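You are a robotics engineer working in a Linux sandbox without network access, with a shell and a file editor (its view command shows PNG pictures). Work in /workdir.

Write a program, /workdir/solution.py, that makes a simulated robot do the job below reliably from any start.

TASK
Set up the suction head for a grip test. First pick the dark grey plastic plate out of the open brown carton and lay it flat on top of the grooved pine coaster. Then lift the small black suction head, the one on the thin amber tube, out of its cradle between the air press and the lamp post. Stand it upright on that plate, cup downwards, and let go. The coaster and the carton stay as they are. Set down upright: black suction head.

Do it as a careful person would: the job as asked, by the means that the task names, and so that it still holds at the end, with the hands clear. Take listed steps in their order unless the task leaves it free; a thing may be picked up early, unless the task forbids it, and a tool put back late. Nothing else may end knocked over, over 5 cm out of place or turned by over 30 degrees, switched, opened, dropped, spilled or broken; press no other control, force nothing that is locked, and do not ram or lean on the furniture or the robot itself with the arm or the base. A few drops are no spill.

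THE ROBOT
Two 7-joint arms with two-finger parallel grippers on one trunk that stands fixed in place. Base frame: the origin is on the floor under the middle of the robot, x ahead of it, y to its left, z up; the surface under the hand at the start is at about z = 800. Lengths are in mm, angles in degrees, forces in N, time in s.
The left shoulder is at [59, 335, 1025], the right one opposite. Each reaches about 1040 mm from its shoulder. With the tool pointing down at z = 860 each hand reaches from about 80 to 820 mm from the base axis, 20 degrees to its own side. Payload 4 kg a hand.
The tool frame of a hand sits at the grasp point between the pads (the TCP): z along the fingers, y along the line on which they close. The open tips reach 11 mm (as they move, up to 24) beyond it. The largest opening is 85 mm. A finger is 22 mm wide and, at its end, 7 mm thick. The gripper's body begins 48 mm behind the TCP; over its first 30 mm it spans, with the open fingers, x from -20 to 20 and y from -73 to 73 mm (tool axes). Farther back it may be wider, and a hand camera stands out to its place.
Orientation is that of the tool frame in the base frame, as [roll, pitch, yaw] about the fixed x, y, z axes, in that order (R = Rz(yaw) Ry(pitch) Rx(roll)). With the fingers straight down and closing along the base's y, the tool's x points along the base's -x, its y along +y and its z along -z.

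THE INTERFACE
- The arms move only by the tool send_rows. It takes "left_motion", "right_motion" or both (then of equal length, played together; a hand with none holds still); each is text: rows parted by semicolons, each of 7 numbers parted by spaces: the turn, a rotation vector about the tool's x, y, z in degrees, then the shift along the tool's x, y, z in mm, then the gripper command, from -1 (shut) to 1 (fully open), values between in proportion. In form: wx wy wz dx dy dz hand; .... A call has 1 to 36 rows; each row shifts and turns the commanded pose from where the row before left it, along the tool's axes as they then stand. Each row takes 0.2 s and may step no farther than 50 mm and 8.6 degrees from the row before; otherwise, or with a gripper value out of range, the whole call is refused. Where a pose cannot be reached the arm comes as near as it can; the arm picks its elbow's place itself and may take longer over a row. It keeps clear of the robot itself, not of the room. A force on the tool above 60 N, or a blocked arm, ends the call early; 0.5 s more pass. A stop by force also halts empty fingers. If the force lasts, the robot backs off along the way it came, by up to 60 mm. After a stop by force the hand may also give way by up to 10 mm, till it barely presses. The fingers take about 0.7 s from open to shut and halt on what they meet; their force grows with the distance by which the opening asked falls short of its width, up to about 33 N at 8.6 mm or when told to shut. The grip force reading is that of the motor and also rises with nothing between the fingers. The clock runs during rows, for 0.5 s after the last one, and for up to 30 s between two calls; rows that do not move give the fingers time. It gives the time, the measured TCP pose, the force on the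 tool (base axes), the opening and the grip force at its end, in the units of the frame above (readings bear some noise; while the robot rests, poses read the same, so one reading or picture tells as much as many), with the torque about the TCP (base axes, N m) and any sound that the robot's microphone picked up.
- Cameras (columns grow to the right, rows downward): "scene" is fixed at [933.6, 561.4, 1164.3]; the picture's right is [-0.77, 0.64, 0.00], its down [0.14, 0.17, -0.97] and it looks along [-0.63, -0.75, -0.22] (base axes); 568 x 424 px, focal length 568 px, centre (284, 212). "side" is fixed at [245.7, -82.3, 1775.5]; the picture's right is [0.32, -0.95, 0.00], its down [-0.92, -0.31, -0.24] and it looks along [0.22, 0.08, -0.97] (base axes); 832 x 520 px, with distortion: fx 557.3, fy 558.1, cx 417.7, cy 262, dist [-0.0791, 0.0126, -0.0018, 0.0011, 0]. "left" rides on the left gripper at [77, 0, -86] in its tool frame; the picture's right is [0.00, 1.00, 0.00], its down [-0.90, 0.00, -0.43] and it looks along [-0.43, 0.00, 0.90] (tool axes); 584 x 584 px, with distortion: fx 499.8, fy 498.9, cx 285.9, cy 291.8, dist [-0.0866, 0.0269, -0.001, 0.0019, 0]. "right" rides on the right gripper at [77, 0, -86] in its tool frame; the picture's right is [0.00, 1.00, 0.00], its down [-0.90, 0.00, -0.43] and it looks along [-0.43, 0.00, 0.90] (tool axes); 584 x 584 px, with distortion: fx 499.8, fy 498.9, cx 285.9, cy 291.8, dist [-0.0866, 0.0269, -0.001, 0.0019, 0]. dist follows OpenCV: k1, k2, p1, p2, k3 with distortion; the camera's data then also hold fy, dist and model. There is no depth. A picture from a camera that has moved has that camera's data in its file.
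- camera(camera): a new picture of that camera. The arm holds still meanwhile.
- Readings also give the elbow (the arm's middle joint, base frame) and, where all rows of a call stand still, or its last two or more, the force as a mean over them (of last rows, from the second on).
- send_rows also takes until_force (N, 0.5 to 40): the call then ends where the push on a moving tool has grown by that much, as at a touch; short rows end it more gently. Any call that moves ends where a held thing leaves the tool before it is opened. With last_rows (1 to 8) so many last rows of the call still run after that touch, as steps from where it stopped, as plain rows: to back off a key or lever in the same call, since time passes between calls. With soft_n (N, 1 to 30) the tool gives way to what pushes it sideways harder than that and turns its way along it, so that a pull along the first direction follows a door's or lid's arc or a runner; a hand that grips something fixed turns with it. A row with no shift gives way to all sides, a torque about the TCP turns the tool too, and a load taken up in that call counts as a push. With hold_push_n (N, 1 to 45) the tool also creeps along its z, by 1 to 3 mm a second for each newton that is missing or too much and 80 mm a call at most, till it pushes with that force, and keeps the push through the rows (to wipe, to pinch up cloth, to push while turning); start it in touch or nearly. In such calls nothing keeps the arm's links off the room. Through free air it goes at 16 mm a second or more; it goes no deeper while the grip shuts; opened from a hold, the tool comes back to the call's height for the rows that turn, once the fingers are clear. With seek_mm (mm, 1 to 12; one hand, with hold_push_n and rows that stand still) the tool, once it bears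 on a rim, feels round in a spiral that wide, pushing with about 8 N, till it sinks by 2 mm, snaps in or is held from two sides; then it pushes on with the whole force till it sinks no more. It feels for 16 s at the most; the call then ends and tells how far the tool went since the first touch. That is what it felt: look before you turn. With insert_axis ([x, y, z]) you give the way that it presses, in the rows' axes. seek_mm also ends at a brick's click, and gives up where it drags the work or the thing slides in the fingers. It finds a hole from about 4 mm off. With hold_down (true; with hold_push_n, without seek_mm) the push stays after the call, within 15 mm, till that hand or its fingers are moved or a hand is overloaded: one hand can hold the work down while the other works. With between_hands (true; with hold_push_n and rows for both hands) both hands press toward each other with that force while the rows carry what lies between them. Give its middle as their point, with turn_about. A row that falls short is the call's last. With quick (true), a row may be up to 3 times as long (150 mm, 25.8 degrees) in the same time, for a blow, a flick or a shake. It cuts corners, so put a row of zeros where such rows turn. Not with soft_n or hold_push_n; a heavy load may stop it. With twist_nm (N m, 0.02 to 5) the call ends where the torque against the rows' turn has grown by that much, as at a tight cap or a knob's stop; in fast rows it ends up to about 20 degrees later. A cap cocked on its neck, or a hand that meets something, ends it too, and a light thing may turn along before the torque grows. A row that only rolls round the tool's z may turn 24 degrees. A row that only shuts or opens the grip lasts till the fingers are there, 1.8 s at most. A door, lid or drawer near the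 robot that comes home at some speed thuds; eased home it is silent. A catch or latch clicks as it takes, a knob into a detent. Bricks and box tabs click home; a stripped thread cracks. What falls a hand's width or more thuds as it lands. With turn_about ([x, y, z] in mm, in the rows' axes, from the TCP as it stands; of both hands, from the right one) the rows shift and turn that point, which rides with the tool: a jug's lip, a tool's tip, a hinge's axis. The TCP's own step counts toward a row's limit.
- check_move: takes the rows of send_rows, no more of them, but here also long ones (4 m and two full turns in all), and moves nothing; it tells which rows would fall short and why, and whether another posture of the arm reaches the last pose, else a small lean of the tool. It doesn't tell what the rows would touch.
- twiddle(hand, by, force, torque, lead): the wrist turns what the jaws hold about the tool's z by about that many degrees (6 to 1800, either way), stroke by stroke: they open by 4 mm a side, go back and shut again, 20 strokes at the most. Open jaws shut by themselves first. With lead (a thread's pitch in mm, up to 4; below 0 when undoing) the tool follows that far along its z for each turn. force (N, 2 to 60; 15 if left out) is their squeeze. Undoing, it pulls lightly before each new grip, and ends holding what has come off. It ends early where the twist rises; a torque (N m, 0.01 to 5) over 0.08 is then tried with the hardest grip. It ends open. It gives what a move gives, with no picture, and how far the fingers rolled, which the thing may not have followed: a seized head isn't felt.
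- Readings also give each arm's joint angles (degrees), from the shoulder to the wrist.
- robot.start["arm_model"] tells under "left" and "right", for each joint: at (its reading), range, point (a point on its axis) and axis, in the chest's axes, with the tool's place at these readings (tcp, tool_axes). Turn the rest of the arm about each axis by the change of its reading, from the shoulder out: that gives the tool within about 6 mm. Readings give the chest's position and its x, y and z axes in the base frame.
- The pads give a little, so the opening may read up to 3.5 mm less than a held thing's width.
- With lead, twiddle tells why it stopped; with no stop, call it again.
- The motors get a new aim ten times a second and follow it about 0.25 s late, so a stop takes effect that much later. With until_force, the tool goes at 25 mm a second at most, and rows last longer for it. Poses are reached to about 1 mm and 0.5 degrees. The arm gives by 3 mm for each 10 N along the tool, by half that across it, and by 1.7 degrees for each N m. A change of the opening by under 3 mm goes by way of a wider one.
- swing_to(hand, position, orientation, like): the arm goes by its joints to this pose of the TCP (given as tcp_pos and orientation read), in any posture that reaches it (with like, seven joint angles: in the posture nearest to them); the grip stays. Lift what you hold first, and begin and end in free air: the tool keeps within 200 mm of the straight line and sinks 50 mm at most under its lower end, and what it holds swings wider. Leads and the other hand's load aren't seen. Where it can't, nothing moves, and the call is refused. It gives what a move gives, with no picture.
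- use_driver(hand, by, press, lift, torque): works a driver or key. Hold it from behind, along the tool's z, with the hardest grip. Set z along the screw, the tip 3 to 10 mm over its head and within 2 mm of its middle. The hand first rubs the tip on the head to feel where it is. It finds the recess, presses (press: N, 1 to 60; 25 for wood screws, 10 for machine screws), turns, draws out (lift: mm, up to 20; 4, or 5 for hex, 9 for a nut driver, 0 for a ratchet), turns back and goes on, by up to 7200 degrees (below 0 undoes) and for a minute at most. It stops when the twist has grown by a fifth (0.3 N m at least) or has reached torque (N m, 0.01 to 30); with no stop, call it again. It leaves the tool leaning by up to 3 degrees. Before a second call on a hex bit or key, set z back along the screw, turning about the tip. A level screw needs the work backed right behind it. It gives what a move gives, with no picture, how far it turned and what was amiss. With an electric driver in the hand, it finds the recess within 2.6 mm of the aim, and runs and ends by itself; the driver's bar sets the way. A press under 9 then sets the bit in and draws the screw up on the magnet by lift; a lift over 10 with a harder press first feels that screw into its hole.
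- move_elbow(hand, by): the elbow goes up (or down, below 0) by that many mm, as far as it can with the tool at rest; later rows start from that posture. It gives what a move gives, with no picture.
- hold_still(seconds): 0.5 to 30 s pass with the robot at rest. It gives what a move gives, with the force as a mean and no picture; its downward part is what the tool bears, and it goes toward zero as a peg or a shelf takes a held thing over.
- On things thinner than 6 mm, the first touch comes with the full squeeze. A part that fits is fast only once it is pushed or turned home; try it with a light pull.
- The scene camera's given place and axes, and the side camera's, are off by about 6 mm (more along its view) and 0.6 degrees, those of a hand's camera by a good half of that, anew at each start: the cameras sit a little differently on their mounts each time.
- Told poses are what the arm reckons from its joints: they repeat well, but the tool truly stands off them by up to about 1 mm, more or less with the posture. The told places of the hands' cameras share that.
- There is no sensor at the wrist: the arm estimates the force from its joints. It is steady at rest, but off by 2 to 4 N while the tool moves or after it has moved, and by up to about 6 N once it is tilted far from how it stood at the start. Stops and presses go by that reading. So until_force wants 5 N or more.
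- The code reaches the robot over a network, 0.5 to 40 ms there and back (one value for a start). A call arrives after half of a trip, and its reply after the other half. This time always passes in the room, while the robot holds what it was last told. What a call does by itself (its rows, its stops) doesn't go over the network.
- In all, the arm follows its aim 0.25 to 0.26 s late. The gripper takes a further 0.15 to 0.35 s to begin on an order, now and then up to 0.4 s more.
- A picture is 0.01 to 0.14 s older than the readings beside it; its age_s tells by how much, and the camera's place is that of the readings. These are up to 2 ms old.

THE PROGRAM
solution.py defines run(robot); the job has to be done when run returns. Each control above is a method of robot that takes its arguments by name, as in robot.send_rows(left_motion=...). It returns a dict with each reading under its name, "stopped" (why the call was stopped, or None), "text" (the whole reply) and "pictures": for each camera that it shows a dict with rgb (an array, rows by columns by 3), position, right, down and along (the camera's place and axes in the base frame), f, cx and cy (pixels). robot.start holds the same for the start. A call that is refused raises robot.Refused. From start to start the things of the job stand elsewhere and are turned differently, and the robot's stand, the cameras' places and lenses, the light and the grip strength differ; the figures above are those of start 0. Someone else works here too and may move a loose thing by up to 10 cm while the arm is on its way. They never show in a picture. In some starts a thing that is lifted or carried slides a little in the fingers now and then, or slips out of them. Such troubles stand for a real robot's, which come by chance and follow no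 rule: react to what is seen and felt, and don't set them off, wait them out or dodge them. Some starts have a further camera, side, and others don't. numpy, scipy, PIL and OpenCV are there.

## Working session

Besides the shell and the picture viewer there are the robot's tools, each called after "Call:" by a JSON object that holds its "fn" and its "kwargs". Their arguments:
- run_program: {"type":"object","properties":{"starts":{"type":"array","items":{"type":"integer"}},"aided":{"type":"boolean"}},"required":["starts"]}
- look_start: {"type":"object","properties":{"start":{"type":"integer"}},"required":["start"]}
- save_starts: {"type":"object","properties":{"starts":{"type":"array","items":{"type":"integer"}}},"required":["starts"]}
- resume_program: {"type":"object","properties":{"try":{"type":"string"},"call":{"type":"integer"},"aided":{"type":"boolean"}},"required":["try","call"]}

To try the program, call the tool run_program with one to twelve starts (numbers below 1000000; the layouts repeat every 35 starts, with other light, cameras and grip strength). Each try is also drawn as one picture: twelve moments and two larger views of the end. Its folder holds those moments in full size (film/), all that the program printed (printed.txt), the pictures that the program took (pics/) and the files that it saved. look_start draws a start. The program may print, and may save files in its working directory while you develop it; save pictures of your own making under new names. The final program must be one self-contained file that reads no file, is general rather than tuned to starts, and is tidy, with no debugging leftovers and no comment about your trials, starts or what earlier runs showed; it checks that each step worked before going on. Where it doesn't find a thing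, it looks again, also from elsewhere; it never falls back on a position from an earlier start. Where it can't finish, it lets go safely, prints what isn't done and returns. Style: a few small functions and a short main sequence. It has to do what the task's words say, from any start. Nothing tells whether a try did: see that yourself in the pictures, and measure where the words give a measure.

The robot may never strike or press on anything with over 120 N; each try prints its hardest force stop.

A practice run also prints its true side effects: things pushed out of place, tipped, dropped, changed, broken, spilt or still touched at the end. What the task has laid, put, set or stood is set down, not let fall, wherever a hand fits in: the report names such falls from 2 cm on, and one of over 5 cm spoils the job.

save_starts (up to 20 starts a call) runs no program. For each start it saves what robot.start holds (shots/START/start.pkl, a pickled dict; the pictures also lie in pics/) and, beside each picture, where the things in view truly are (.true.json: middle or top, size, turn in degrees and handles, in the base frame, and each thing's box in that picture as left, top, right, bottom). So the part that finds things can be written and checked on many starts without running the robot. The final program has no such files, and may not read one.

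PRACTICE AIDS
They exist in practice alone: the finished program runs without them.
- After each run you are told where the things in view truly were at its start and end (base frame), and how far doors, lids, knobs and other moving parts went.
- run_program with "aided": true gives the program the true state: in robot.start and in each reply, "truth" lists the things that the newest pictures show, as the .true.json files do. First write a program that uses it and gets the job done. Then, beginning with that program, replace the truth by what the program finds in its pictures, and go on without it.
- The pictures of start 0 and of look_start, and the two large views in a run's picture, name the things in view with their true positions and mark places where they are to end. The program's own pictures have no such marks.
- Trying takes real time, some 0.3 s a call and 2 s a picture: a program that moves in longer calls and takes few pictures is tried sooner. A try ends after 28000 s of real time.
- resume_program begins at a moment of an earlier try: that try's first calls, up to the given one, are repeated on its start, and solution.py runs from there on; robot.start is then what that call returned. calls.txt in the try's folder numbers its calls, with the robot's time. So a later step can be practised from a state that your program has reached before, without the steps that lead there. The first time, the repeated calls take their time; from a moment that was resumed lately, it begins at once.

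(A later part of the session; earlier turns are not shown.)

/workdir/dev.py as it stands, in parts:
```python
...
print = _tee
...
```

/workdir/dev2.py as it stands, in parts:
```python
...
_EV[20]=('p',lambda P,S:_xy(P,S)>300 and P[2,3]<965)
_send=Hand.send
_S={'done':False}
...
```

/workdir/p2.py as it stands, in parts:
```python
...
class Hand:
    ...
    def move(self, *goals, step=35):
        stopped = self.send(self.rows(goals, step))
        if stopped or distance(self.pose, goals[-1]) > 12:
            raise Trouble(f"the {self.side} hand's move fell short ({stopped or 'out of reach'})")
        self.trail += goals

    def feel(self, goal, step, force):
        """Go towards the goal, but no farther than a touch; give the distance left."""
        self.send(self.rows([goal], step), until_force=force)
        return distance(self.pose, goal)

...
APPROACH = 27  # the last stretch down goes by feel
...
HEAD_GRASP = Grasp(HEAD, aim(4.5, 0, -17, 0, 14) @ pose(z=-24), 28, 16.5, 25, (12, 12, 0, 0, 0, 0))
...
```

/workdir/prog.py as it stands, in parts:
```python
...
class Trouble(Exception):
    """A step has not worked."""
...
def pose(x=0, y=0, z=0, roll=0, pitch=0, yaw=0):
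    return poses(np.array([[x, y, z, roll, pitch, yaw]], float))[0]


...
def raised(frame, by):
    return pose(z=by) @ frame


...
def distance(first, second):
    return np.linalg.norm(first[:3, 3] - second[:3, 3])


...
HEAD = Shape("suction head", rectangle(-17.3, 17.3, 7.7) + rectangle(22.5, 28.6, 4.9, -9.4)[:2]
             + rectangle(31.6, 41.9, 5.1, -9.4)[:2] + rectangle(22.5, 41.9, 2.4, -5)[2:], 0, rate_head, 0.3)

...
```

```bash
cd /workdir && python lg.py -c runs/015_start135 | sed -n 20,29p | cut -c1-170; grep -m1 "stopped in row" runs/015_start135/log.txt | python -c "
import sys,json; print(json.loads(sys.stdin.read()[5:])['stop'])"; sed -n 1,400p p2.py | sed -n 78,290p
```

```text
    fit 7 coaster [720.  -64.4 870.    0.    0.    0.3] 0.56 err None tilt None
  33.9 send_ [ 717.3  -64.6  965.  -179.7  -10.1    0.4] w 51.2 F [-0.3 -1.  -1.3]   
  34.8 send_ [715.8 -64.3 919.5 179.8 -10.1   0.5] w 51.2 F [ 0.4 -1.9 -0.7]   
  39.1 send_ [716.  -65.  892.9 179.9  -9.9   0.4] w 51.2 F [-0.8 -2.1  0.2] {'until_force': 6} stopped in row 18 (right hand): the force on the tool changed by as much a
  40.5 send_ [ 716.3  -64.2  892.6 -180.    -9.9    0.5] w 51.2 F [-0.6 -2.2  4.7] {'until_force': 6}  
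  42.4 send_ [ 716.1  -64.1  892.6 -180.    -9.8    0.5] w 65.2 F [-0.5 -2.  -1.2]   
  43.9 send_ [716.7 -64.4 927.6 180.   -9.8   0. ] w 65.2 F [-0.3  0.9 -2.3]   
  44.8 send_ [ 716.3  -64.1  962.7 -180.   -10.1    0.1] w 65.2 F [ 2.  -0.2  0.5]   
    fit 9 plate [719.2 -65.2 884.7   0.    0.    0.4] 0.6 err None tilt None
  46.8 send_ [ 694.8 -149.1  968.8 -180.    -5.9    0.3] w 65.2 F [-1.4 -0.6 -0.4]   
stopped in row 18 (right hand): the force on the tool changed by as much as was asked; the commanded pose now lies on the row's line, as far along as the tool got
            if free_rating > max(rating, shape.least) + 0.15:
                found, rating = free, free_rating
        return found if rating >= shape.least else None


# The work station; "nest" is the coaster's frame

BENCH = 800
PLATE_IN_CARTON = BENCH + 4 + PLATE.thickness
COASTER_TOP = BENCH + 70
HEAD_IN_CRADLE = BENCH + 108
HEAD_HEIGHT = 46
CLEAR_HEIGHT = BENCH + 165
APPROACH = 27  # the last stretch down goes by feel

WORKING_POSTURE = [82, 30, 60, 80, -35, 80, 68]
OVER_BENCH = aim(380, 60, 1050, 90, 10)
OVER_STATION = aim(500, -85, 1130, 0, 35)

# Tool poses in the nest's frame: the way in between the press and the lamp post, and two viewpoints.
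LOW_BEFORE_GAP = aim(-275, 70, 20, 50, 10)
HIGH_BEFORE_GAP = aim(-195, 5, 135, 15, 10)
BEFORE_NEST = aim(-70, -5, 145, 0, 16)
BESIDE_NEST = aim(-35, -50, 115, 0, 10)
OVER_CRADLE = aim(-25, -85, 100, 0, 6)

# pose: of the tool in the thing's frame; hover: height for the last look; near: what that look covers.
Grasp = namedtuple("Grasp", "shape pose opening width hover near")
PLATE_GRASP = Grasp(PLATE, aim(0, 0, -12.2, 0, 10) @ pose(z=-21), 60, 51, 65, (40, 40, 0, 0, 0, 30))
HEAD_GRASP = Grasp(HEAD, aim(4.5, 0, -17, 0, 14) @ pose(z=-24), 28, 16.5, 25, (12, 12, 0, 0, 0, 0))


# Finding things

def search(hand, shape, views):
    """Look from one viewpoint after another; a view is (viewpoint, middle of the area, span)."""
    for viewpoint, around, span in views:
        if distance(hand.pose, viewpoint) > 3:
            hand.move(viewpoint)
        found = hand.find(shape, around, span)
        if found is not None:
            return found
    raise Trouble(f"the {shape.name} is nowhere to be seen")


def find_coaster(hand):
    area = pose(690, -115, COASTER_TOP), (130, 150, 0, 0, 0, 45)
    return search(hand, COASTER, [(pose(x, y) @ OVER_STATION, *area) for x, y in ((0, 0), (45, 10), (-40, 10))])


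def on_bench_side(nest, frame):
    return between(nest, frame)[0, 3] < -150


def find_plate(hand, nest):
    """In the carton, elsewhere on the free strip of the bench or about the coaster; the nearer side first."""
    level = PLATE_IN_CARTON - COASTER_TOP
    bench = [(nest @ aim(-290, y, 180, 90, 10), nest @ pose(-320, y + 10, level), (115, 130, 0, 0, 0, 90))
             for y in (190, 300, 70)]
    station = [(viewpoint, nest @ pose(z=PLATE.thickness), (70, 70, 0, 0, 0, 90))
               for viewpoint in (OVER_STATION, nest @ BESIDE_NEST)]
    return search(hand, PLATE, bench + station if on_bench_side(nest, hand.pose) else station[::-1] + bench)


def find_head(hand, nest, plate):
    """In or near its cradle, or else standing on the plate."""
    cradle = nest @ pose(0, -115, HEAD_IN_CRADLE - COASTER_TOP, yaw=-90), (70, 70, 0, 0, 0, 60)
    on_plate = plate @ pose(z=HEAD_HEIGHT, yaw=-45), (35, 25, 0, 0, 0, 60)
    return search(hand, HEAD, [(nest @ OVER_CRADLE, *cradle), (nest @ BESIDE_NEST, *on_plate),
                               (nest @ BESIDE_NEST, *cradle), (nest @ BEFORE_NEST, *on_plate)])


# Handling things

def pick(hand, grasp, place, lift):
    """Look once more from close by, grip the thing and lift it."""
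    hand.opening = grasp.opening
    hand.move(*(raised(place @ grasp.pose, grasp.hover + extra) for extra in (20, 0)))
    place = hand.find(grasp.shape, place, grasp.near)
    if place is None:
        raise Trouble(f"the {grasp.shape.name} is no longer where it was")
    goal = place @ grasp.pose
    hand.move(raised(goal, grasp.hover - 5))
    if hand.feel(goal, 5, 9) > 5:
        raise Trouble(f"the fingers do not get round the {grasp.shape.name}")
    hand.grasp, hand.trail = grasp, [goal]
    hand.jaws(0)
    check_grip(hand)
    hand.move(raised(goal, 8), raised(goal, lift), step=10)
    check_grip(hand)


def check_grip(hand):
    if not hand.holds():
        raise Trouble(f"the {hand.grasp.shape.name} is not between the fingers")


def plate_slide(hand):
    """How far the plate has slid down in the fingers."""
    check_grip(hand)
    gripped = hand.pose @ np.linalg.inv(PLATE_GRASP.pose)
    seen = hand.find(PLATE, raised(gripped, -5), (4, 2, 10, 0, 4, 0))
    if seen is None:
        raise Trouble("the plate has shifted in the fingers")
    return gripped[2, 3] - seen[2, 3]


def set_down(hand, goal):
    """Lower the load towards the tool pose until it bears on what is below, let go and rise."""
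    if distance(hand.pose, raised(goal, APPROACH)) > 3:
        hand.move(raised(goal, APPROACH), step=25)
    left = np.inf
    for _ in range(4):
        before, left = left, hand.feel(raised(goal, -6), 1.8, 6)
        if left < 2 or before - left < 2:
            break
    check_grip(hand)
    hand.jaws(hand.grasp.opening + 5)
    hand.move(raised(hand.pose, 40), step=12)


def back_off(hand):
    """Take any load back along the way it came and set it down, then raise the hand."""
    if hand.holds() and hand.trail:
        source, *way = hand.trail
        hand.trail = []
        if way:
            hand.move(*reversed(way), step=25)
        set_down(hand, source)
    if hand.opening == 0:
        hand.jaws(min(hand.width + 12, WIDEST))
    hand.move(raised(hand.pose, max(CLEAR_HEIGHT - hand.pose[2, 3], 0)), step=15)
    hand.jaws(PLATE_GRASP.opening + 5)  # out of the camera's way


def let_go(hand):
    """The last resort: set any load down on whatever is below it."""
    if hand.opening == 0:
        start = hand.pose
        if hand.holds():
            hand.feel(raised(start, BENCH + 20 - start[2, 3]), 3, 6)
        hand.jaws(min(hand.width + 12, WIDEST))
        hand.feel(raised(start, 20), 5, 20)


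# The job

def get_ready(hand):
    """Clear the left hand away and bring the right one over the bench, clear of the lamp post."""
    Hand(hand.robot, "left").move(aim(330, 480, 1150, -130, 0))
    hand.move(aim(340, -100, 1100, heading_of(hand.pose), 0))
    hand.swing(OVER_BENCH, WORKING_POSTURE)


def set_up_camera(hand):
    """Take white from the steel bench, and the camera's true place from the fingers in its picture."""
    rgb = hand.look().rgb.reshape(-1, 3)
    lit = rgb[rgb.max(axis=1) < 245]
    hand.gains = 165 / np.median(lit[lit.min(axis=1) >= np.percentile(lit.min(axis=1), 25)], axis=0)
    for viewpoint in (OVER_BENCH, pose(y=-90) @ OVER_BENCH, pose(-50, 120) @ OVER_BENCH):
        hand.move(viewpoint)
        seen = hand.find(FINGERS, hand.pose, (10, 10, 14, 0, 0, 0))
        if seen is not None:
            hand.mount_error = -between(hand.pose, seen)[:3, 3]
            return
    raise Trouble("the hand's camera does not show the fingers")


def lay_plate(hand, nest):
    """Give the pose of the plate lying on the coaster."""
    plate = find_plate(hand, nest)
    on_bench = on_bench_side(nest, plate)
    pick(hand, PLATE_GRASP, facing(plate, 60 if on_bench else -30), 62)
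    if on_bench:
        hand.move(nest @ LOW_BEFORE_GAP)
        if plate_slide(hand) > 3.5:
            print("The plate has slid in the fingers; taking a new grip on the bench.")
            below = pose(*hand.pose[:2, 3], BENCH + PLATE.thickness, yaw=heading_of(hand.pose))
            set_down(hand, below @ PLATE_GRASP.pose)
            pick(hand, PLATE_GRASP, below, 62)
        hand.move(nest @ HIGH_BEFORE_GAP, nest @ BEFORE_NEST)
    area = nest, (100, 100, 0, 0, 0, 30)
    place = raised(search(hand, COASTER, [(nest @ pose(x) @ BEFORE_NEST, *area) for x in (0, -30)]), PLATE.thickness)
    hand.move(raised(place @ PLATE_GRASP.pose, 70))
    set_down(hand, place @ PLATE_GRASP.pose)
    area = place, (30, 30, 0, 0, 0, 30)
    plate = search(hand, PLATE, [(raised(hand.pose, 35), *area), (nest @ BESIDE_NEST, *area)])
    if distance(plate, place) > 12:
        raise Trouble("the plate does not lie on the middle of the coaster")
    return plate


def stand_head(hand, nest, plate):
    pick(hand, HEAD_GRASP, find_head(hand, nest, plate), 50)
    place = plate @ pose(z=HEAD_HEIGHT, yaw=-35)  # the fitting points the way that the tube runs
    hand.trail = [place @ HEAD_GRASP.pose]  # the cradle is too tight a place to put it back
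    hand.move(raised(place @ HEAD_GRASP.pose, APPROACH), step=15)
    set_down(hand, place @ HEAD_GRASP.pose)
    area = place, (12, 12, 0, 0, 0, 25)
    search(hand, HEAD, [(nest @ viewpoint, *area) for viewpoint in (BESIDE_NEST, BEFORE_NEST)])


def attempt(step, hand, *known):
    """Do a step; after a trouble, back off and begin it anew with a fresh look."""
    for tries_left in range(4, -1, -1):
        try:
            return step(hand, *known)
        except Trouble as trouble:
            print(f"Trouble: {trouble}.")
            back_off(hand)
            if not tries_left:
                raise
```

```bash
cd /workdir && cp p2.py p2_v5.py && cp p1.py p1_v5.py && python - <<'E'
s=open('p2.py').read()
old='''    goal = place @ grasp.pose
    hand.move(raised(goal, grasp.hover - 5))
    if hand.feel(goal, 5, 9) > 5:
        raise Trouble(f"the fingers do not get round the {grasp.shape.name}")
    hand.grasp, hand.trail = grasp, [goal]
'''
new='''    goal = reach_round(hand, grasp, place)
    hand.grasp, hand.trail = grasp, [goal]
'''
assert old in s; s=s.replace(old,new)
old='''def pick(hand, grasp, place, lift):'''
new='''def reach_round(hand, grasp, place):
    """Lower the open fingers round the thing; if one lands on something, try a little to either side."""
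    for aside in (0, 3.5, -3.5):
        goal = place @ grasp.pose @ pose(y=aside)
        hand.move(raised(goal, grasp.hover - 5))
        if hand.feel(goal, 5, 9) < 5:
            return goal
    raise Trouble(f"the fingers do not get round the {grasp.shape.name}")


def pick(hand, grasp, place, lift):'''
s=s.replace(old,new)
old='''    if distance(hand.pose, raised(goal, APPROACH)) > 3:
        hand.move(raised(goal, APPROACH), step=25)
'''
new='''    if distance(hand.pose, goal) > APPROACH:
        hand.move(raised(goal, APPROACH), step=15)
'''
assert old in s; s=s.replace(old,new)
old='''    hand.move(raised(place @ HEAD_GRASP.pose, APPROACH), step=15)
'''
assert old in s; s=s.replace(old,'')
open('p2.py','w').write(s)
s=open('p1.py').read()
assert "0, rate_head, 0.3)" in s
open('p1.py','w').write(s.replace("0, rate_head, 0.3)","0, rate_head, 0.33)"))
s=open('dev2.py').read()
s=s.replace("_send=Hand.send","_EV[2]=('p',lambda P,S:_xy(P,S)>44)\n_EV[11]=('p',lambda P,S:_xy(P,S)>28)\n_send=Hand.send")
open('dev2.py','w').write(s)
E
cat p1.py p2.py > prog.py; cat prog.py dev.py dev2.py > solution.py; python -c "import solution"
```

```text
(no output)
```

Call:
{"fn": "run_program", "kwargs": {"starts": [2,11,13,14,16], "aided": true}}

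```text
start 2: the program ran to its end; ended at 98 s after 66 calls; force stops 0; side effects: none; picture: runs/016_start2/film.png
truly, at the start (base frame, mm): grey plastic plate middle [357.0, 95.0, 811.0], turned -90.0 degrees; grooved pine coaster middle [669.0, -115.0, 864.0], turned -90.0 degrees; black suction head middle [653.0, -245.0, 885.0], turned -90.0 degrees; coaster carton middle [357.0, 95.0, 822.0], turned -90.0 degrees; pine blank middle [572.0, 297.0, 834.0], turned -88.0 degrees; press platen middle [651.0, 7.0, 946.0], slid to -0.0 (shut 0.0, open 70.0); cork scrap middle [607.0, -338.0, 879.0], turned -90.0 degrees; pine blank middle [571.0, 297.0, 822.0], turned -88.0 degrees; clamp pad middle [527.0, -84.0, 830.0], slid to -0.0 (shut 0.0, open 30.0); pine blank middle [572.0, 297.0, 810.0], turned -90.0 degrees; cork scrap middle [627.0, -339.0, 879.0], turned -90.0 degrees; short grey plastic strip middle [537.0, -368.0, 808.0], turned -90.0 degrees; blue parts box middle [570.0, 355.0, 822.0], turned -90.0 degrees; transfer pusher middle [681.0, -219.0, 873.0], slid to -0.0 (shut 0.0, open 122.0); clear acrylic offcut middle [444.0, -354.0, 755.0], turned -108.0 degrees; pine blank middle [569.0, 412.0, 834.0], turned -89.0 degrees
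truly, at the end (base frame, mm): grey plastic plate middle [671.0, -112.0, 877.0], turned 180.0 degrees; grooved pine coaster middle [670.0, -115.0, 864.0], turned -90.0 degrees; black suction head middle [683.0, -120.0, 908.0], turned -35.0 degrees; press platen middle [651.0, 7.0, 946.0], slid to -0.0 (shut 0.0, open 70.0); clamp pad middle [527.0, -84.0, 830.0], slid to -0.0 (shut 0.0, open 30.0); transfer pusher middle [681.0, -219.0, 873.0], slid to -0.0 (shut 0.0, open 122.0); cork scrap middle [607.0, -338.0, 879.0], turned -90.0 degrees; cork scrap middle [627.0, -339.0, 879.0], turned -90.0 degrees; coaster carton middle [358.0, 95.0, 822.0], turned -90.0 degrees; pine blank middle [569.0, 412.0, 834.0], turned -89.0 degrees; pine blank middle [571.0, 414.0, 822.0], turned -91.0 degrees; cork pad middle [565.0, 565.0, 811.0], turned -90.0 degrees; pine blank middle [570.0, 412.0, 810.0], turned -88.0 degrees; cork pad middle [566.0, 563.0, 808.0], turned -93.0 degrees; cork pad middle [566.0, 566.0, 805.0], turned -88.0 degrees; green cork tray middle [565.0, 565.0, 809.0], turned -90.0 degrees
truly, parts that move: press platen slides from 0 (shut) to 70 (open) mm: -0 at the start, -0 to -0 on the way, -0 at the end; clamp pad slides from 0 (shut) to 30 (open) mm: -0 at the start, -0 to -0 on the way, -0 at the end; transfer pusher slides from 0 (shut) to 122 (open) mm: -0 at the start, -0 to -0 on the way, -0 at the end
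DEV drop 2 p [367.1, 44.5, 889.4, -179.8, -10.3, 76.8]
Trouble: the right hand's move fell short (the held thing left).
Done: the suction head stands on the plate.

start 11: the program ran to its end; ended at 97 s after 66 calls; force stops 0; side effects: none; picture: runs/016_start11/film.png
truly, at the start (base frame, mm): grey plastic plate middle [404.0, 95.0, 811.0], turned -90.0 degrees; grooved pine coaster middle [719.0, -115.0, 864.0], turned -90.0 degrees; black suction head middle [703.0, -245.0, 885.0], turned -90.0 degrees; coaster carton middle [404.0, 95.0, 822.0], turned -90.0 degrees; clamp pad middle [577.0, -84.0, 830.0], slid to -0.0 (shut 0.0, open 30.0); press platen middle [701.0, 7.0, 946.0], slid to -0.0 (shut 0.0, open 70.0); pine blank middle [622.0, 297.0, 834.0], turned -88.0 degrees; cork scrap middle [657.0, -338.0, 879.0], turned -90.0 degrees; pine blank middle [621.0, 297.0, 822.0], turned -88.0 degrees; cork scrap middle [677.0, -339.0, 879.0], turned -90.0 degrees; pine blank middle [622.0, 297.0, 810.0], turned -90.0 degrees; transfer pusher middle [731.0, -219.0, 873.0], slid to -0.0 (shut 0.0, open 122.0); work lamp button middle [504.0, -302.0, 1541.0], slid to -0.0 (shut 0.0, open 4.0); short grey plastic strip middle [584.0, -368.0, 808.0], turned -90.0 degrees; blue parts box middle [620.0, 355.0, 822.0], turned -90.0 degrees; clear acrylic offcut middle [494.0, -354.0, 755.0], turned -108.0 degrees
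truly, at the end (base frame, mm): grey plastic plate middle [721.0, -114.0, 877.0], turned 180.0 degrees; grooved pine coaster middle [720.0, -115.0, 864.0], turned -90.0 degrees; black suction head middle [732.0, -120.0, 908.0], turned -35.0 degrees; press platen middle [701.0, 7.0, 946.0], slid to -0.0 (shut 0.0, open 70.0); clamp pad middle [577.0, -84.0, 830.0], slid to -0.0 (shut 0.0, open 30.0); transfer pusher middle [731.0, -219.0, 873.0], slid to -0.0 (shut 0.0, open 122.0); coaster carton middle [406.0, 95.0, 822.0], turned -90.0 degrees; cork scrap middle [657.0, -338.0, 879.0], turned -90.0 degrees; cork scrap middle [677.0, -339.0, 879.0], turned -90.0 degrees; pine blank middle [619.0, 412.0, 834.0], turned -89.0 degrees; short grey plastic strip middle [584.0, -368.0, 808.0], turned -90.0 degrees; pine blank middle [621.0, 414.0, 822.0], turned -91.0 degrees
truly, parts that move: clamp pad slides from 0 (shut) to 30 (open) mm: -0 at the start, -0 to -0 on the way, -0 at the end; press platen slides from 0 (shut) to 70 (open) mm: -0 at the start, -0 to -0 on the way, -0 at the end; transfer pusher slides from 0 (shut) to 122 (open) mm: -0 at the start, -0 to -0 on the way, -0 at the end; work lamp button slides from 0 (shut) to 4 (open) mm: -0 at the start, -0 to -0 on the way, -0 at the end
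DEV drop 11 p [410.7, 59.6, 890.0, 180.0, -10.4, 81.3]
Trouble: the right hand's move fell short (the held thing left).
Done: the suction head stands on the plate.

start 13: the program ran to its end; ended at 103 s after 72 calls; force stops 0; side effects: pvc plate was dropped, not set down; picture: runs/016_start13/film.png
truly, at the start (base frame, mm): grey plastic plate middle [414.0, 45.0, 811.0], turned -90.0 degrees; grooved pine coaster middle [719.0, -165.0, 864.0], turned -90.0 degrees; black suction head middle [703.0, -295.0, 885.0], turned -90.0 degrees; coaster carton middle [414.0, 45.0, 822.0], turned -90.0 degrees; pine blank middle [622.0, 247.0, 834.0], turned -88.0 degrees; pine blank middle [621.0, 247.0, 822.0], turned -88.0 degrees; pine blank middle [622.0, 247.0, 810.0], turned -90.0 degrees; press platen middle [701.0, -43.0, 946.0], slid to -0.0 (shut 0.0, open 70.0); blue parts box middle [620.0, 305.0, 822.0], turned -90.0 degrees; clamp pad middle [577.0, -134.0, 830.0], slid to -0.0 (shut 0.0, open 30.0); pine blank middle [619.0, 362.0, 834.0], turned -89.0 degrees; pine blank middle [621.0, 364.0, 822.0], turned -91.0 degrees; pine blank middle [620.0, 362.0, 810.0], turned -88.0 degrees; fittings drawer middle [406.0, 43.0, 675.0], slid to 0.0 (shut 0.0, open 340.0); blue glue dauber middle [740.0, 245.0, 826.0], turned -80.0 degrees; cork scrap middle [657.0, -388.0, 879.0], turned -90.0 degrees
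truly, at the end (base frame, mm): grey plastic plate middle [439.0, 35.0, 811.0], turned -81.0 degrees; grooved pine coaster middle [719.0, -165.0, 864.0], turned -90.0 degrees; black suction head middle [703.0, -295.0, 885.0], turned -90.0 degrees; coaster carton middle [420.0, 43.0, 822.0], turned -89.0 degrees; clamp pad middle [577.0, -134.0, 830.0], slid to -0.0 (shut 0.0, open 30.0); press platen middle [701.0, -43.0, 946.0], slid to -0.0 (shut 0.0, open 70.0); fittings drawer middle [406.0, 43.0, 675.0], slid to 0.0 (shut 0.0, open 340.0); pine blank middle [622.0, 247.0, 834.0], turned -88.0 degrees; pine blank middle [621.0, 247.0, 822.0], turned -88.0 degrees; pine blank middle [622.0, 247.0, 810.0], turned -90.0 degrees; blue parts box middle [620.0, 305.0, 822.0], turned -90.0 degrees; pine blank middle [619.0, 362.0, 834.0], turned -89.0 degrees; blue glue dauber middle [740.0, 245.0, 826.0], turned -80.0 degrees; pine blank middle [621.0, 364.0, 822.0], turned -91.0 degrees; pine blank middle [620.0, 362.0, 810.0], turned -88.0 degrees; transfer pusher middle [731.0, -269.0, 873.0], slid to -0.0 (shut 0.0, open 122.0)
truly, parts that move: press platen slides from 0 (shut) to 70 (open) mm: -0 at the start, -0 to -0 on the way, -0 at the end; clamp pad slides from 0 (shut) to 30 (open) mm: -0 at the start, -0 to -0 on the way, -0 at the end; fittings drawer slides from 0 (shut) to 340 (open) mm: 0 at the start, 0 to 0 on the way, 0 at the end; transfer pusher slides from 0 (shut) to 122 (open) mm: -0 at the start, -0 to -0 on the way, -0 at the end
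DEV drop 13 p [418.6, 14.4, 890.0, -179.9, -10.0, 82.0]
Trouble: the right hand's move fell short (the held thing left).
Trouble: the fingers do not get round the plate.
Trouble: the fingers do not get round the plate.
Trouble: the fingers do not get round the plate.
Trouble: the fingers do not get round the plate.
Stopped: the fingers do not get round the plate.
Not done: the plate is not laid on the coaster and the suction head is not stood on the plate.

start 14: the program ran to its end; ended at 99 s after 66 calls; force stops 0; side effects: none; picture: runs/016_start14/film.png
truly, at the start (base frame, mm): grey plastic plate middle [356.0, 45.0, 811.0], turned -90.0 degrees; grooved pine coaster middle [669.0, -165.0, 864.0], turned -90.0 degrees; black suction head middle [653.0, -295.0, 885.0], turned -90.0 degrees; coaster carton middle [356.0, 45.0, 822.0], turned -90.0 degrees; pine blank middle [572.0, 247.0, 834.0], turned -88.0 degrees; pine blank middle [571.0, 247.0, 822.0], turned -88.0 degrees; clamp pad middle [527.0, -134.0, 830.0], slid to -0.0 (shut 0.0, open 30.0); pine blank middle [572.0, 247.0, 810.0], turned -90.0 degrees; press platen middle [651.0, -43.0, 946.0], slid to -0.0 (shut 0.0, open 70.0); blue parts box middle [570.0, 305.0, 822.0], turned -90.0 degrees; pine blank middle [569.0, 362.0, 834.0], turned -89.0 degrees; cork scrap middle [607.0, -388.0, 879.0], turned -90.0 degrees; pine blank middle [571.0, 364.0, 822.0], turned -91.0 degrees; cork scrap middle [627.0, -389.0, 879.0], turned -90.0 degrees; pine blank middle [570.0, 362.0, 810.0], turned -88.0 degrees; transfer pusher middle [681.0, -269.0, 873.0], slid to -0.0 (shut 0.0, open 122.0)
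truly, at the end (base frame, mm): grey plastic plate middle [670.0, -165.0, 877.0], turned 179.0 degrees; grooved pine coaster middle [669.0, -165.0, 864.0], turned -90.0 degrees; black suction head middle [680.0, -173.0, 908.0], turned -36.0 degrees; press platen middle [651.0, -43.0, 946.0], slid to -0.0 (shut 0.0, open 70.0); clamp pad middle [527.0, -134.0, 830.0], slid to -0.0 (shut 0.0, open 30.0); transfer pusher middle [681.0, -269.0, 873.0], slid to -0.0 (shut 0.0, open 122.0); coaster carton middle [357.0, 45.0, 822.0], turned -90.0 degrees; cork scrap middle [607.0, -388.0, 879.0], turned -90.0 degrees; pine blank middle [569.0, 362.0, 834.0], turned -89.0 degrees; cork pad middle [565.0, 515.0, 811.0], turned -90.0 degrees; cork scrap middle [627.0, -389.0, 879.0], turned -90.0 degrees; cork pad middle [566.0, 513.0, 808.0], turned -93.0 degrees; green cork tray middle [565.0, 515.0, 809.0], turned -90.0 degrees; pine blank middle [571.0, 364.0, 822.0], turned -91.0 degrees; pine blank middle [570.0, 362.0, 810.0], turned -88.0 degrees; pine blank middle [572.0, 247.0, 834.0], turned -88.0 degrees
truly, parts that move: clamp pad slides from 0 (shut) to 30 (open) mm: -0 at the start, -0 to -0 on the way, -0 at the end; press platen slides from 0 (shut) to 70 (open) mm: -0 at the start, -0 to -0 on the way, -0 at the end; transfer pusher slides from 0 (shut) to 122 (open) mm: -0 at the start, -0 to -0 on the way, -0 at the end
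DEV drop 14 p [368.6, -11.4, 889.7, -179.9, -10.0, 74.5]
Trouble: the right hand's move fell short (the held thing left).
Done: the suction head stands on the plate.

start 16: the program ran to its end; ended at 94 s after 62 calls; force stops 0; side effects: none; picture: runs/016_start16/film.png
truly, at the start (base frame, mm): grey plastic plate middle [363.0, 95.0, 811.0], turned -90.0 degrees; grooved pine coaster middle [669.0, -115.0, 864.0], turned -90.0 degrees; black suction head middle [653.0, -245.0, 885.0], turned -90.0 degrees; coaster carton middle [363.0, 95.0, 822.0], turned -90.0 degrees; press platen middle [651.0, 7.0, 946.0], slid to -0.0 (shut 0.0, open 70.0); clamp pad middle [527.0, -84.0, 830.0], slid to -0.0 (shut 0.0, open 30.0); pine blank middle [572.0, 297.0, 834.0], turned -88.0 degrees; pine blank middle [571.0, 297.0, 822.0], turned -88.0 degrees; pine blank middle [572.0, 297.0, 810.0], turned -90.0 degrees; cork scrap middle [607.0, -338.0, 879.0], turned -90.0 degrees; transfer pusher middle [681.0, -219.0, 873.0], slid to -0.0 (shut 0.0, open 122.0); cork scrap middle [627.0, -339.0, 879.0], turned -90.0 degrees; blue parts box middle [570.0, 355.0, 822.0], turned -90.0 degrees; pine blank middle [569.0, 412.0, 834.0], turned -89.0 degrees; short grey plastic strip middle [543.0, -368.0, 808.0], turned -90.0 degrees; pine blank middle [571.0, 414.0, 822.0], turned -91.0 degrees
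truly, at the end (base frame, mm): grey plastic plate middle [673.0, -116.0, 877.0], turned 180.0 degrees; grooved pine coaster middle [669.0, -115.0, 864.0], turned -90.0 degrees; black suction head middle [683.0, -124.0, 908.0], turned -35.0 degrees; press platen middle [651.0, 7.0, 946.0], slid to -0.0 (shut 0.0, open 70.0); clamp pad middle [527.0, -84.0, 830.0], slid to -0.0 (shut 0.0, open 30.0); transfer pusher middle [681.0, -219.0, 873.0], slid to -0.0 (shut 0.0, open 122.0); cork scrap middle [607.0, -338.0, 879.0], turned -90.0 degrees; cork scrap middle [627.0, -339.0, 879.0], turned -90.0 degrees; coaster carton middle [363.0, 108.0, 822.0], turned -91.0 degrees; pine blank middle [569.0, 412.0, 834.0], turned -89.0 degrees; pine blank middle [571.0, 414.0, 822.0], turned -91.0 degrees; pine blank middle [570.0, 412.0, 810.0], turned -88.0 degrees; green cork tray middle [565.0, 565.0, 809.0], turned -90.0 degrees; short grey plastic strip middle [543.0, -368.0, 808.0], turned -90.0 degrees; blue parts box middle [570.0, 355.0, 822.0], turned -90.0 degrees; pine blank middle [572.0, 297.0, 834.0], turned -88.0 degrees
truly, parts that move: press platen slides from 0 (shut) to 70 (open) mm: -0 at the start, -0 to -0 on the way, -0 at the end; clamp pad slides from 0 (shut) to 30 (open) mm: -0 at the start, -0 to -0 on the way, -0 at the end; transfer pusher slides from 0 (shut) to 122 (open) mm: -0 at the start, -0 to -0 on the way, -0 at the end
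DEV drop 16 p [374.6, 26.1, 890.1, 179.7, -9.8, 71.1]
Trouble: the right hand's move fell short (the held thing left).
Done: the suction head stands on the plate.
```

```bash
cd /workdir && cat p1.py p2.py | diff - prog.py && wc -l prog.py && sed -n 1,260p prog.py
```

```text
497 prog.py
"""Lay the grey plate on the pine coaster, then stand the suction head on the plate.

Poses are 4 x 4 matrices in the base frame (mm, degrees). A thing's own frame lies in the middle
of its top face, x along its length and z up. Things are found by fitting their outlines to
pictures from the right hand's camera.
"""
from collections import namedtuple

import cv2
import numpy as np
from scipy.spatial.transform import Rotation


class Trouble(Exception):
    """A step has not worked."""


# Geometry

def poses(values):
    """Matrices for rows of (x, y, z, roll, pitch, yaw)."""
    frames = np.tile(np.eye(4), (len(values), 1, 1))
    frames[:, :3, :3] = Rotation.from_euler("xyz", values[:, 3:], degrees=True).as_matrix()
    frames[:, :3, 3] = values[:, :3]
    return frames


def pose(x=0, y=0, z=0, roll=0, pitch=0, yaw=0):
    return poses(np.array([[x, y, z, roll, pitch, yaw]], float))[0]


def aim(x, y, z, heading, lean):
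    """Tool pose with the camera's side towards heading and the fingers leaning that way."""
    return pose(x, y, z, 180, -lean, heading)


def raised(frame, by):
    return pose(z=by) @ frame


def heading_of(frame):
    return np.degrees(np.arctan2(frame[1, 0], frame[0, 0]))


def facing(frame, heading):
    """The frame or its half turn about z, whichever points nearer to heading."""
    return frame if np.cos(np.radians(heading_of(frame) - heading)) >= 0 else frame @ pose(yaw=180)


def distance(first, second):
    return np.linalg.norm(first[:3, 3] - second[:3, 3])


def between(first, second):
    """The second pose as seen from the first."""
    return np.linalg.inv(first) @ second


def turn_of(frame):
    return Rotation.from_matrix(frame[:3, :3]).as_rotvec(degrees=True)


# Outlines and how well a picture agrees with them

Shape = namedtuple("Shape", "name edges thickness rate least")


def rectangle(x0, x1, half_width, z=0):
    """Edges as (start, end, outward): the two along x, then the ends at x1 and x0."""
    w = half_width
    return [[(x0, -w, z), (x1, -w, z), (0, -1, 0)], [(x0, w, z), (x1, w, z), (0, 1, 0)],
            [(x1, -w, z), (x1, w, z), (1, 0, 0)], [(x0, -w, z), (x0, w, z), (-1, 0, 0)]]


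def pad_flank(side):
    """Edges of the light flank of one finger pad, in the tool frame at full opening."""
    inner, outer = 44.3 * side, 49.3 * side
    return [[(11, inner, -27.5), (11, inner, 7.3), (0, -side, 0)],
            [(11, inner, -27.5), (11, outer, -27.5), (0, 0, -1)],
            [(11, outer, -15.5), (11, outer, 7.3), (0, side, 0)],
            [(11, 42.6 * side, 7.3), (11, outer, 7.3), (0, 0, 1)],
            [(-11, 42.6 * side, -17.5), (-11, 42.6 * side, 5.3), (-0.5, -0.85 * side, 0)]]


def share(amount, half):
    """Mean along each edge of a score from 0 to 1 that is 0.5 where amount equals half."""
    amount = np.maximum(amount, 0)
    return (amount / (amount + half)).mean(axis=-1)


def contrast(inside, outside):
    return share(np.linalg.norm(inside - outside, axis=-1), 6)


def lighter(inside, outside):
    return share(inside[..., 0] - outside[..., 0], 6)


def yellower(inside, outside):
    return share(inside[..., 2] - outside[..., 2], 6)


def not_grey(colours, darkest, lightest):
    lightness, blue_yellow = colours[..., 0], colours[..., 2]
    return share(abs(lightness - lightness.clip(darkest, lightest)) + abs(blue_yellow - blue_yellow.clip(-6, 4)), 6)


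def rate_fingers(inside, outside):
    flanks = lighter(inside, outside)[:, [0, 1, 5, 6]]
    return 0.6 * contrast(inside, outside).mean(axis=1) + 0.4 * flanks.mean(axis=1)


def rate_coaster(inside, outside):
    edges = yellower(inside, outside)
    return 0.7 * edges.mean(axis=1) + 0.3 * edges.min(axis=1)


def rate_plate(inside, outside):
    """An evenly grey patch with four clear edges, best of all on cardboard or pine."""
    edges = contrast(inside, outside)
    uneven = share(abs(inside[..., 0] - inside[..., 0].mean(axis=(1, 2), keepdims=True)) - 4, 12)
    extras = 0.2 * yellower(outside, inside) - not_grey(inside, 16, 52) - uneven
    return 0.6 * edges.mean(axis=1) + 0.4 * edges.min(axis=1) + extras.mean(axis=1)


def rate_head(inside, outside):
    """The first four edges are the black body's, the others those of its brass fitting."""
    body = lighter(inside[:, :4], outside[:, :4]) - not_grey(inside[:, :4], 0, 45)
    return 0.5 * body.mean(axis=1) + 0.5 * yellower(inside[:, 4:], outside[:, 4:]).mean(axis=1)


FINGERS = Shape("fingers", pad_flank(-1) + pad_flank(1), 0, rate_fingers, 0.45)
COASTER = Shape("coaster", rectangle(-47.5, 47.5, 47.5)[:3], 0, rate_coaster, 0.37)
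PLATE = Shape("plate", rectangle(-43.5, 43.5, 25.5), 14.7, rate_plate, 0.35)
HEAD = Shape("suction head", rectangle(-17.3, 17.3, 7.7) + rectangle(22.5, 28.6, 4.9, -9.4)[:2]
             + rectangle(31.6, 41.9, 5.1, -9.4)[:2] + rectangle(22.5, 41.9, 2.4, -5)[2:], 0, rate_head, 0.33)


class Picture:
    def __init__(self, data, mount_error=0, gains=1):
        self.axes = np.array([data["right"], data["down"], data["along"]], float)
        self.eye = np.array(data["position"], float) + mount_error
        self.lens = [float(v) for v in (data["f"], data.get("fy", data["f"]), data["cx"], data["cy"])]
        self.distortion = [float(v) for v in data.get("dist", np.zeros(5))]
        self.rgb = cv2.GaussianBlur(np.asarray(data["rgb"], np.float32), (0, 0), 1.0)
        self.lab = cv2.cvtColor(np.minimum(self.rgb * gains / 255, 1).astype(np.float32), cv2.COLOR_RGB2Lab)

    def pixels(self, seen):
        """Columns and rows of points given in the camera's axes."""
        x, y = (np.clip(seen[..., k] / np.maximum(seen[..., 2], 1), -1, 1) for k in (0, 1))
        (fx, fy, cx, cy), (k1, k2, p1, p2, k3) = self.lens, self.distortion
        r = x * x + y * y
        gain = 1 + r * (k1 + r * (k2 + r * k3))
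        return (fx * (x * gain + 2 * p1 * x * y + p2 * (r + 2 * x * x)) + cx,
                fy * (y * gain + 2 * p2 * x * y + p1 * (r + 2 * y * y)) + cy)

    def colours(self, frames, points):
        """Lab colours [frame, *point, channel] at points that ride in each of the frames."""
        turn = (self.axes @ frames[:, :3, :3]).astype(np.float32)
        shift = ((frames[:, :3, 3] - self.eye) @ self.axes.T).astype(np.float32)
        seen = points.reshape(-1, 3).astype(np.float32) @ turn.transpose(0, 2, 1) + shift[:, None]
        lab = cv2.remap(self.lab, *self.pixels(seen), cv2.INTER_LINEAR, borderMode=cv2.BORDER_REPLICATE)
        return lab.reshape(len(frames), *points.shape)

    def fit(self, shape, around, span):
        """Best pose and rating within span (x, y, z, roll, pitch, yaw) of around, by ever finer grids."""
        start, end, out = np.array(shape.edges, float).transpose(1, 0, 2)
        lever = np.linalg.norm(np.r_[start, end], axis=1).max()
        unit = np.r_[1, 1, 1, [np.degrees(1 / lever)] * 3]
        reach, step, samples = np.array(span) / unit, 1.0, 5
        while np.prod(2 * np.ceil(reach / step) + 1) > 250000:
            step *= 1.1
        counts = np.ceil(reach / step)
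        while step > 0.2:
            on = start[:, None] + np.linspace(0.1, 0.9, samples)[:, None] * (end - start)[:, None]
            faces_eye = ((between(around, pose(*self.eye))[:3, 3] - start) * out).sum(axis=1) > 0
            gap, flank = out[:, None] * (step + 0.25), np.outer(faces_eye, [0, 0, shape.thickness])[:, None]
            points = np.stack([on - gap, on + gap - flank])
            grid = np.stack(np.meshgrid(*(np.arange(-n, n + 1) for n in counts)), -1).reshape(-1, 6) * step * unit
            ratings = np.concatenate([shape.rate(*self.colours(around @ poses(part), points).swapaxes(0, 1))
                                      for part in np.array_split(grid, len(grid) // 4000 + 1)])
            around = around @ pose(*grid[ratings.argmax()])
            counts, step, samples = 2 * (reach > 0), 0.7 * step, 12
        return around, ratings.max()


# The hands

WIDEST = 85


class Hand:
    def __init__(self, robot, side):
        self.robot, self.side, self.opening = robot, side, WIDEST
        self.mount_error, self.gains = np.zeros(3), np.ones(3)
        self.grasp, self.trail = None, []  # the last grasp, and the poses passed since
        self.note(robot.start)

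    def note(self, reply):
        self.pose = pose(*reply[f"{self.side}_tcp_pos"], *reply[f"{self.side}_orientation"])
        self.width = reply[f"{self.side}_width"]
        return reply["stopped"]

    def send(self, rows, **options):
        """Play the rows; give the reason if they were stopped."""
        grip = 2 * self.opening / WIDEST - 1
        lines = [" ".join(f"{v:.3f}" for v in (*row, grip)) for row in rows]
        for first in range(0, len(lines), 36):
            motion = {f"{self.side}_motion": ";".join(lines[first:first + 36])}
            stopped = self.note(self.robot.send_rows(**motion, **options))
            if stopped:
                return stopped
        return None

    def rows(self, goals, step):
        """Rows along straight lines through the goals."""
        rows = []
        for here, goal in zip((self.pose, *goals), goals):
            change = between(here, goal)
            turn, shift = turn_of(change), change[:3, 3]
            count = int(max(np.linalg.norm(shift) / step, np.linalg.norm(turn) / 7)) + 1
            for k in range(count):
                back = Rotation.from_rotvec(-turn * k / count, degrees=True)
                rows.append([*turn / count, *back.apply(shift / count)])
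        return rows

    def move(self, *goals, step=35):
        stopped = self.send(self.rows(goals, step))
        if stopped or distance(self.pose, goals[-1]) > 12:
            raise Trouble(f"the {self.side} hand's move fell short ({stopped or 'out of reach'})")
        self.trail += goals

    def feel(self, goal, step, force):
        """Go towards the goal, but no farther than a touch; give the distance left."""
        self.send(self.rows([goal], step), until_force=force)
        return distance(self.pose, goal)

    def jaws(self, opening):
        self.opening = opening
        self.send([[0] * 6] * 2)

    def holds(self):
        return self.opening == 0 and abs(self.width - self.grasp.width) < 3.5

    def swing(self, goal, like):
        angles = Rotation.from_matrix(goal[:3, :3]).as_euler("xyz", degrees=True)
        stopped = self.note(self.robot.swing_to(hand=self.side, position=goal[:3, 3].tolist(),
                                                orientation=angles.tolist(), like=like))
        if stopped:
            raise Trouble(f"the {self.side} arm did not reach its working posture ({stopped})")

    def look(self):
        data = self.robot.camera(camera=self.side)["pictures"][self.side]
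        return Picture(data, self.pose[:3, :3] @ self.mount_error, self.gains)

    def find(self, shape, around, span):
        """The shape's pose in a new picture, or None. A plate on the bench may lean on the carton."""
        picture = self.look()
        found, rating = picture.fit(shape, around, span)
        if shape is PLATE and around[2, 3] < COASTER_TOP - 10 and rating < shape.least + 0.12:
```

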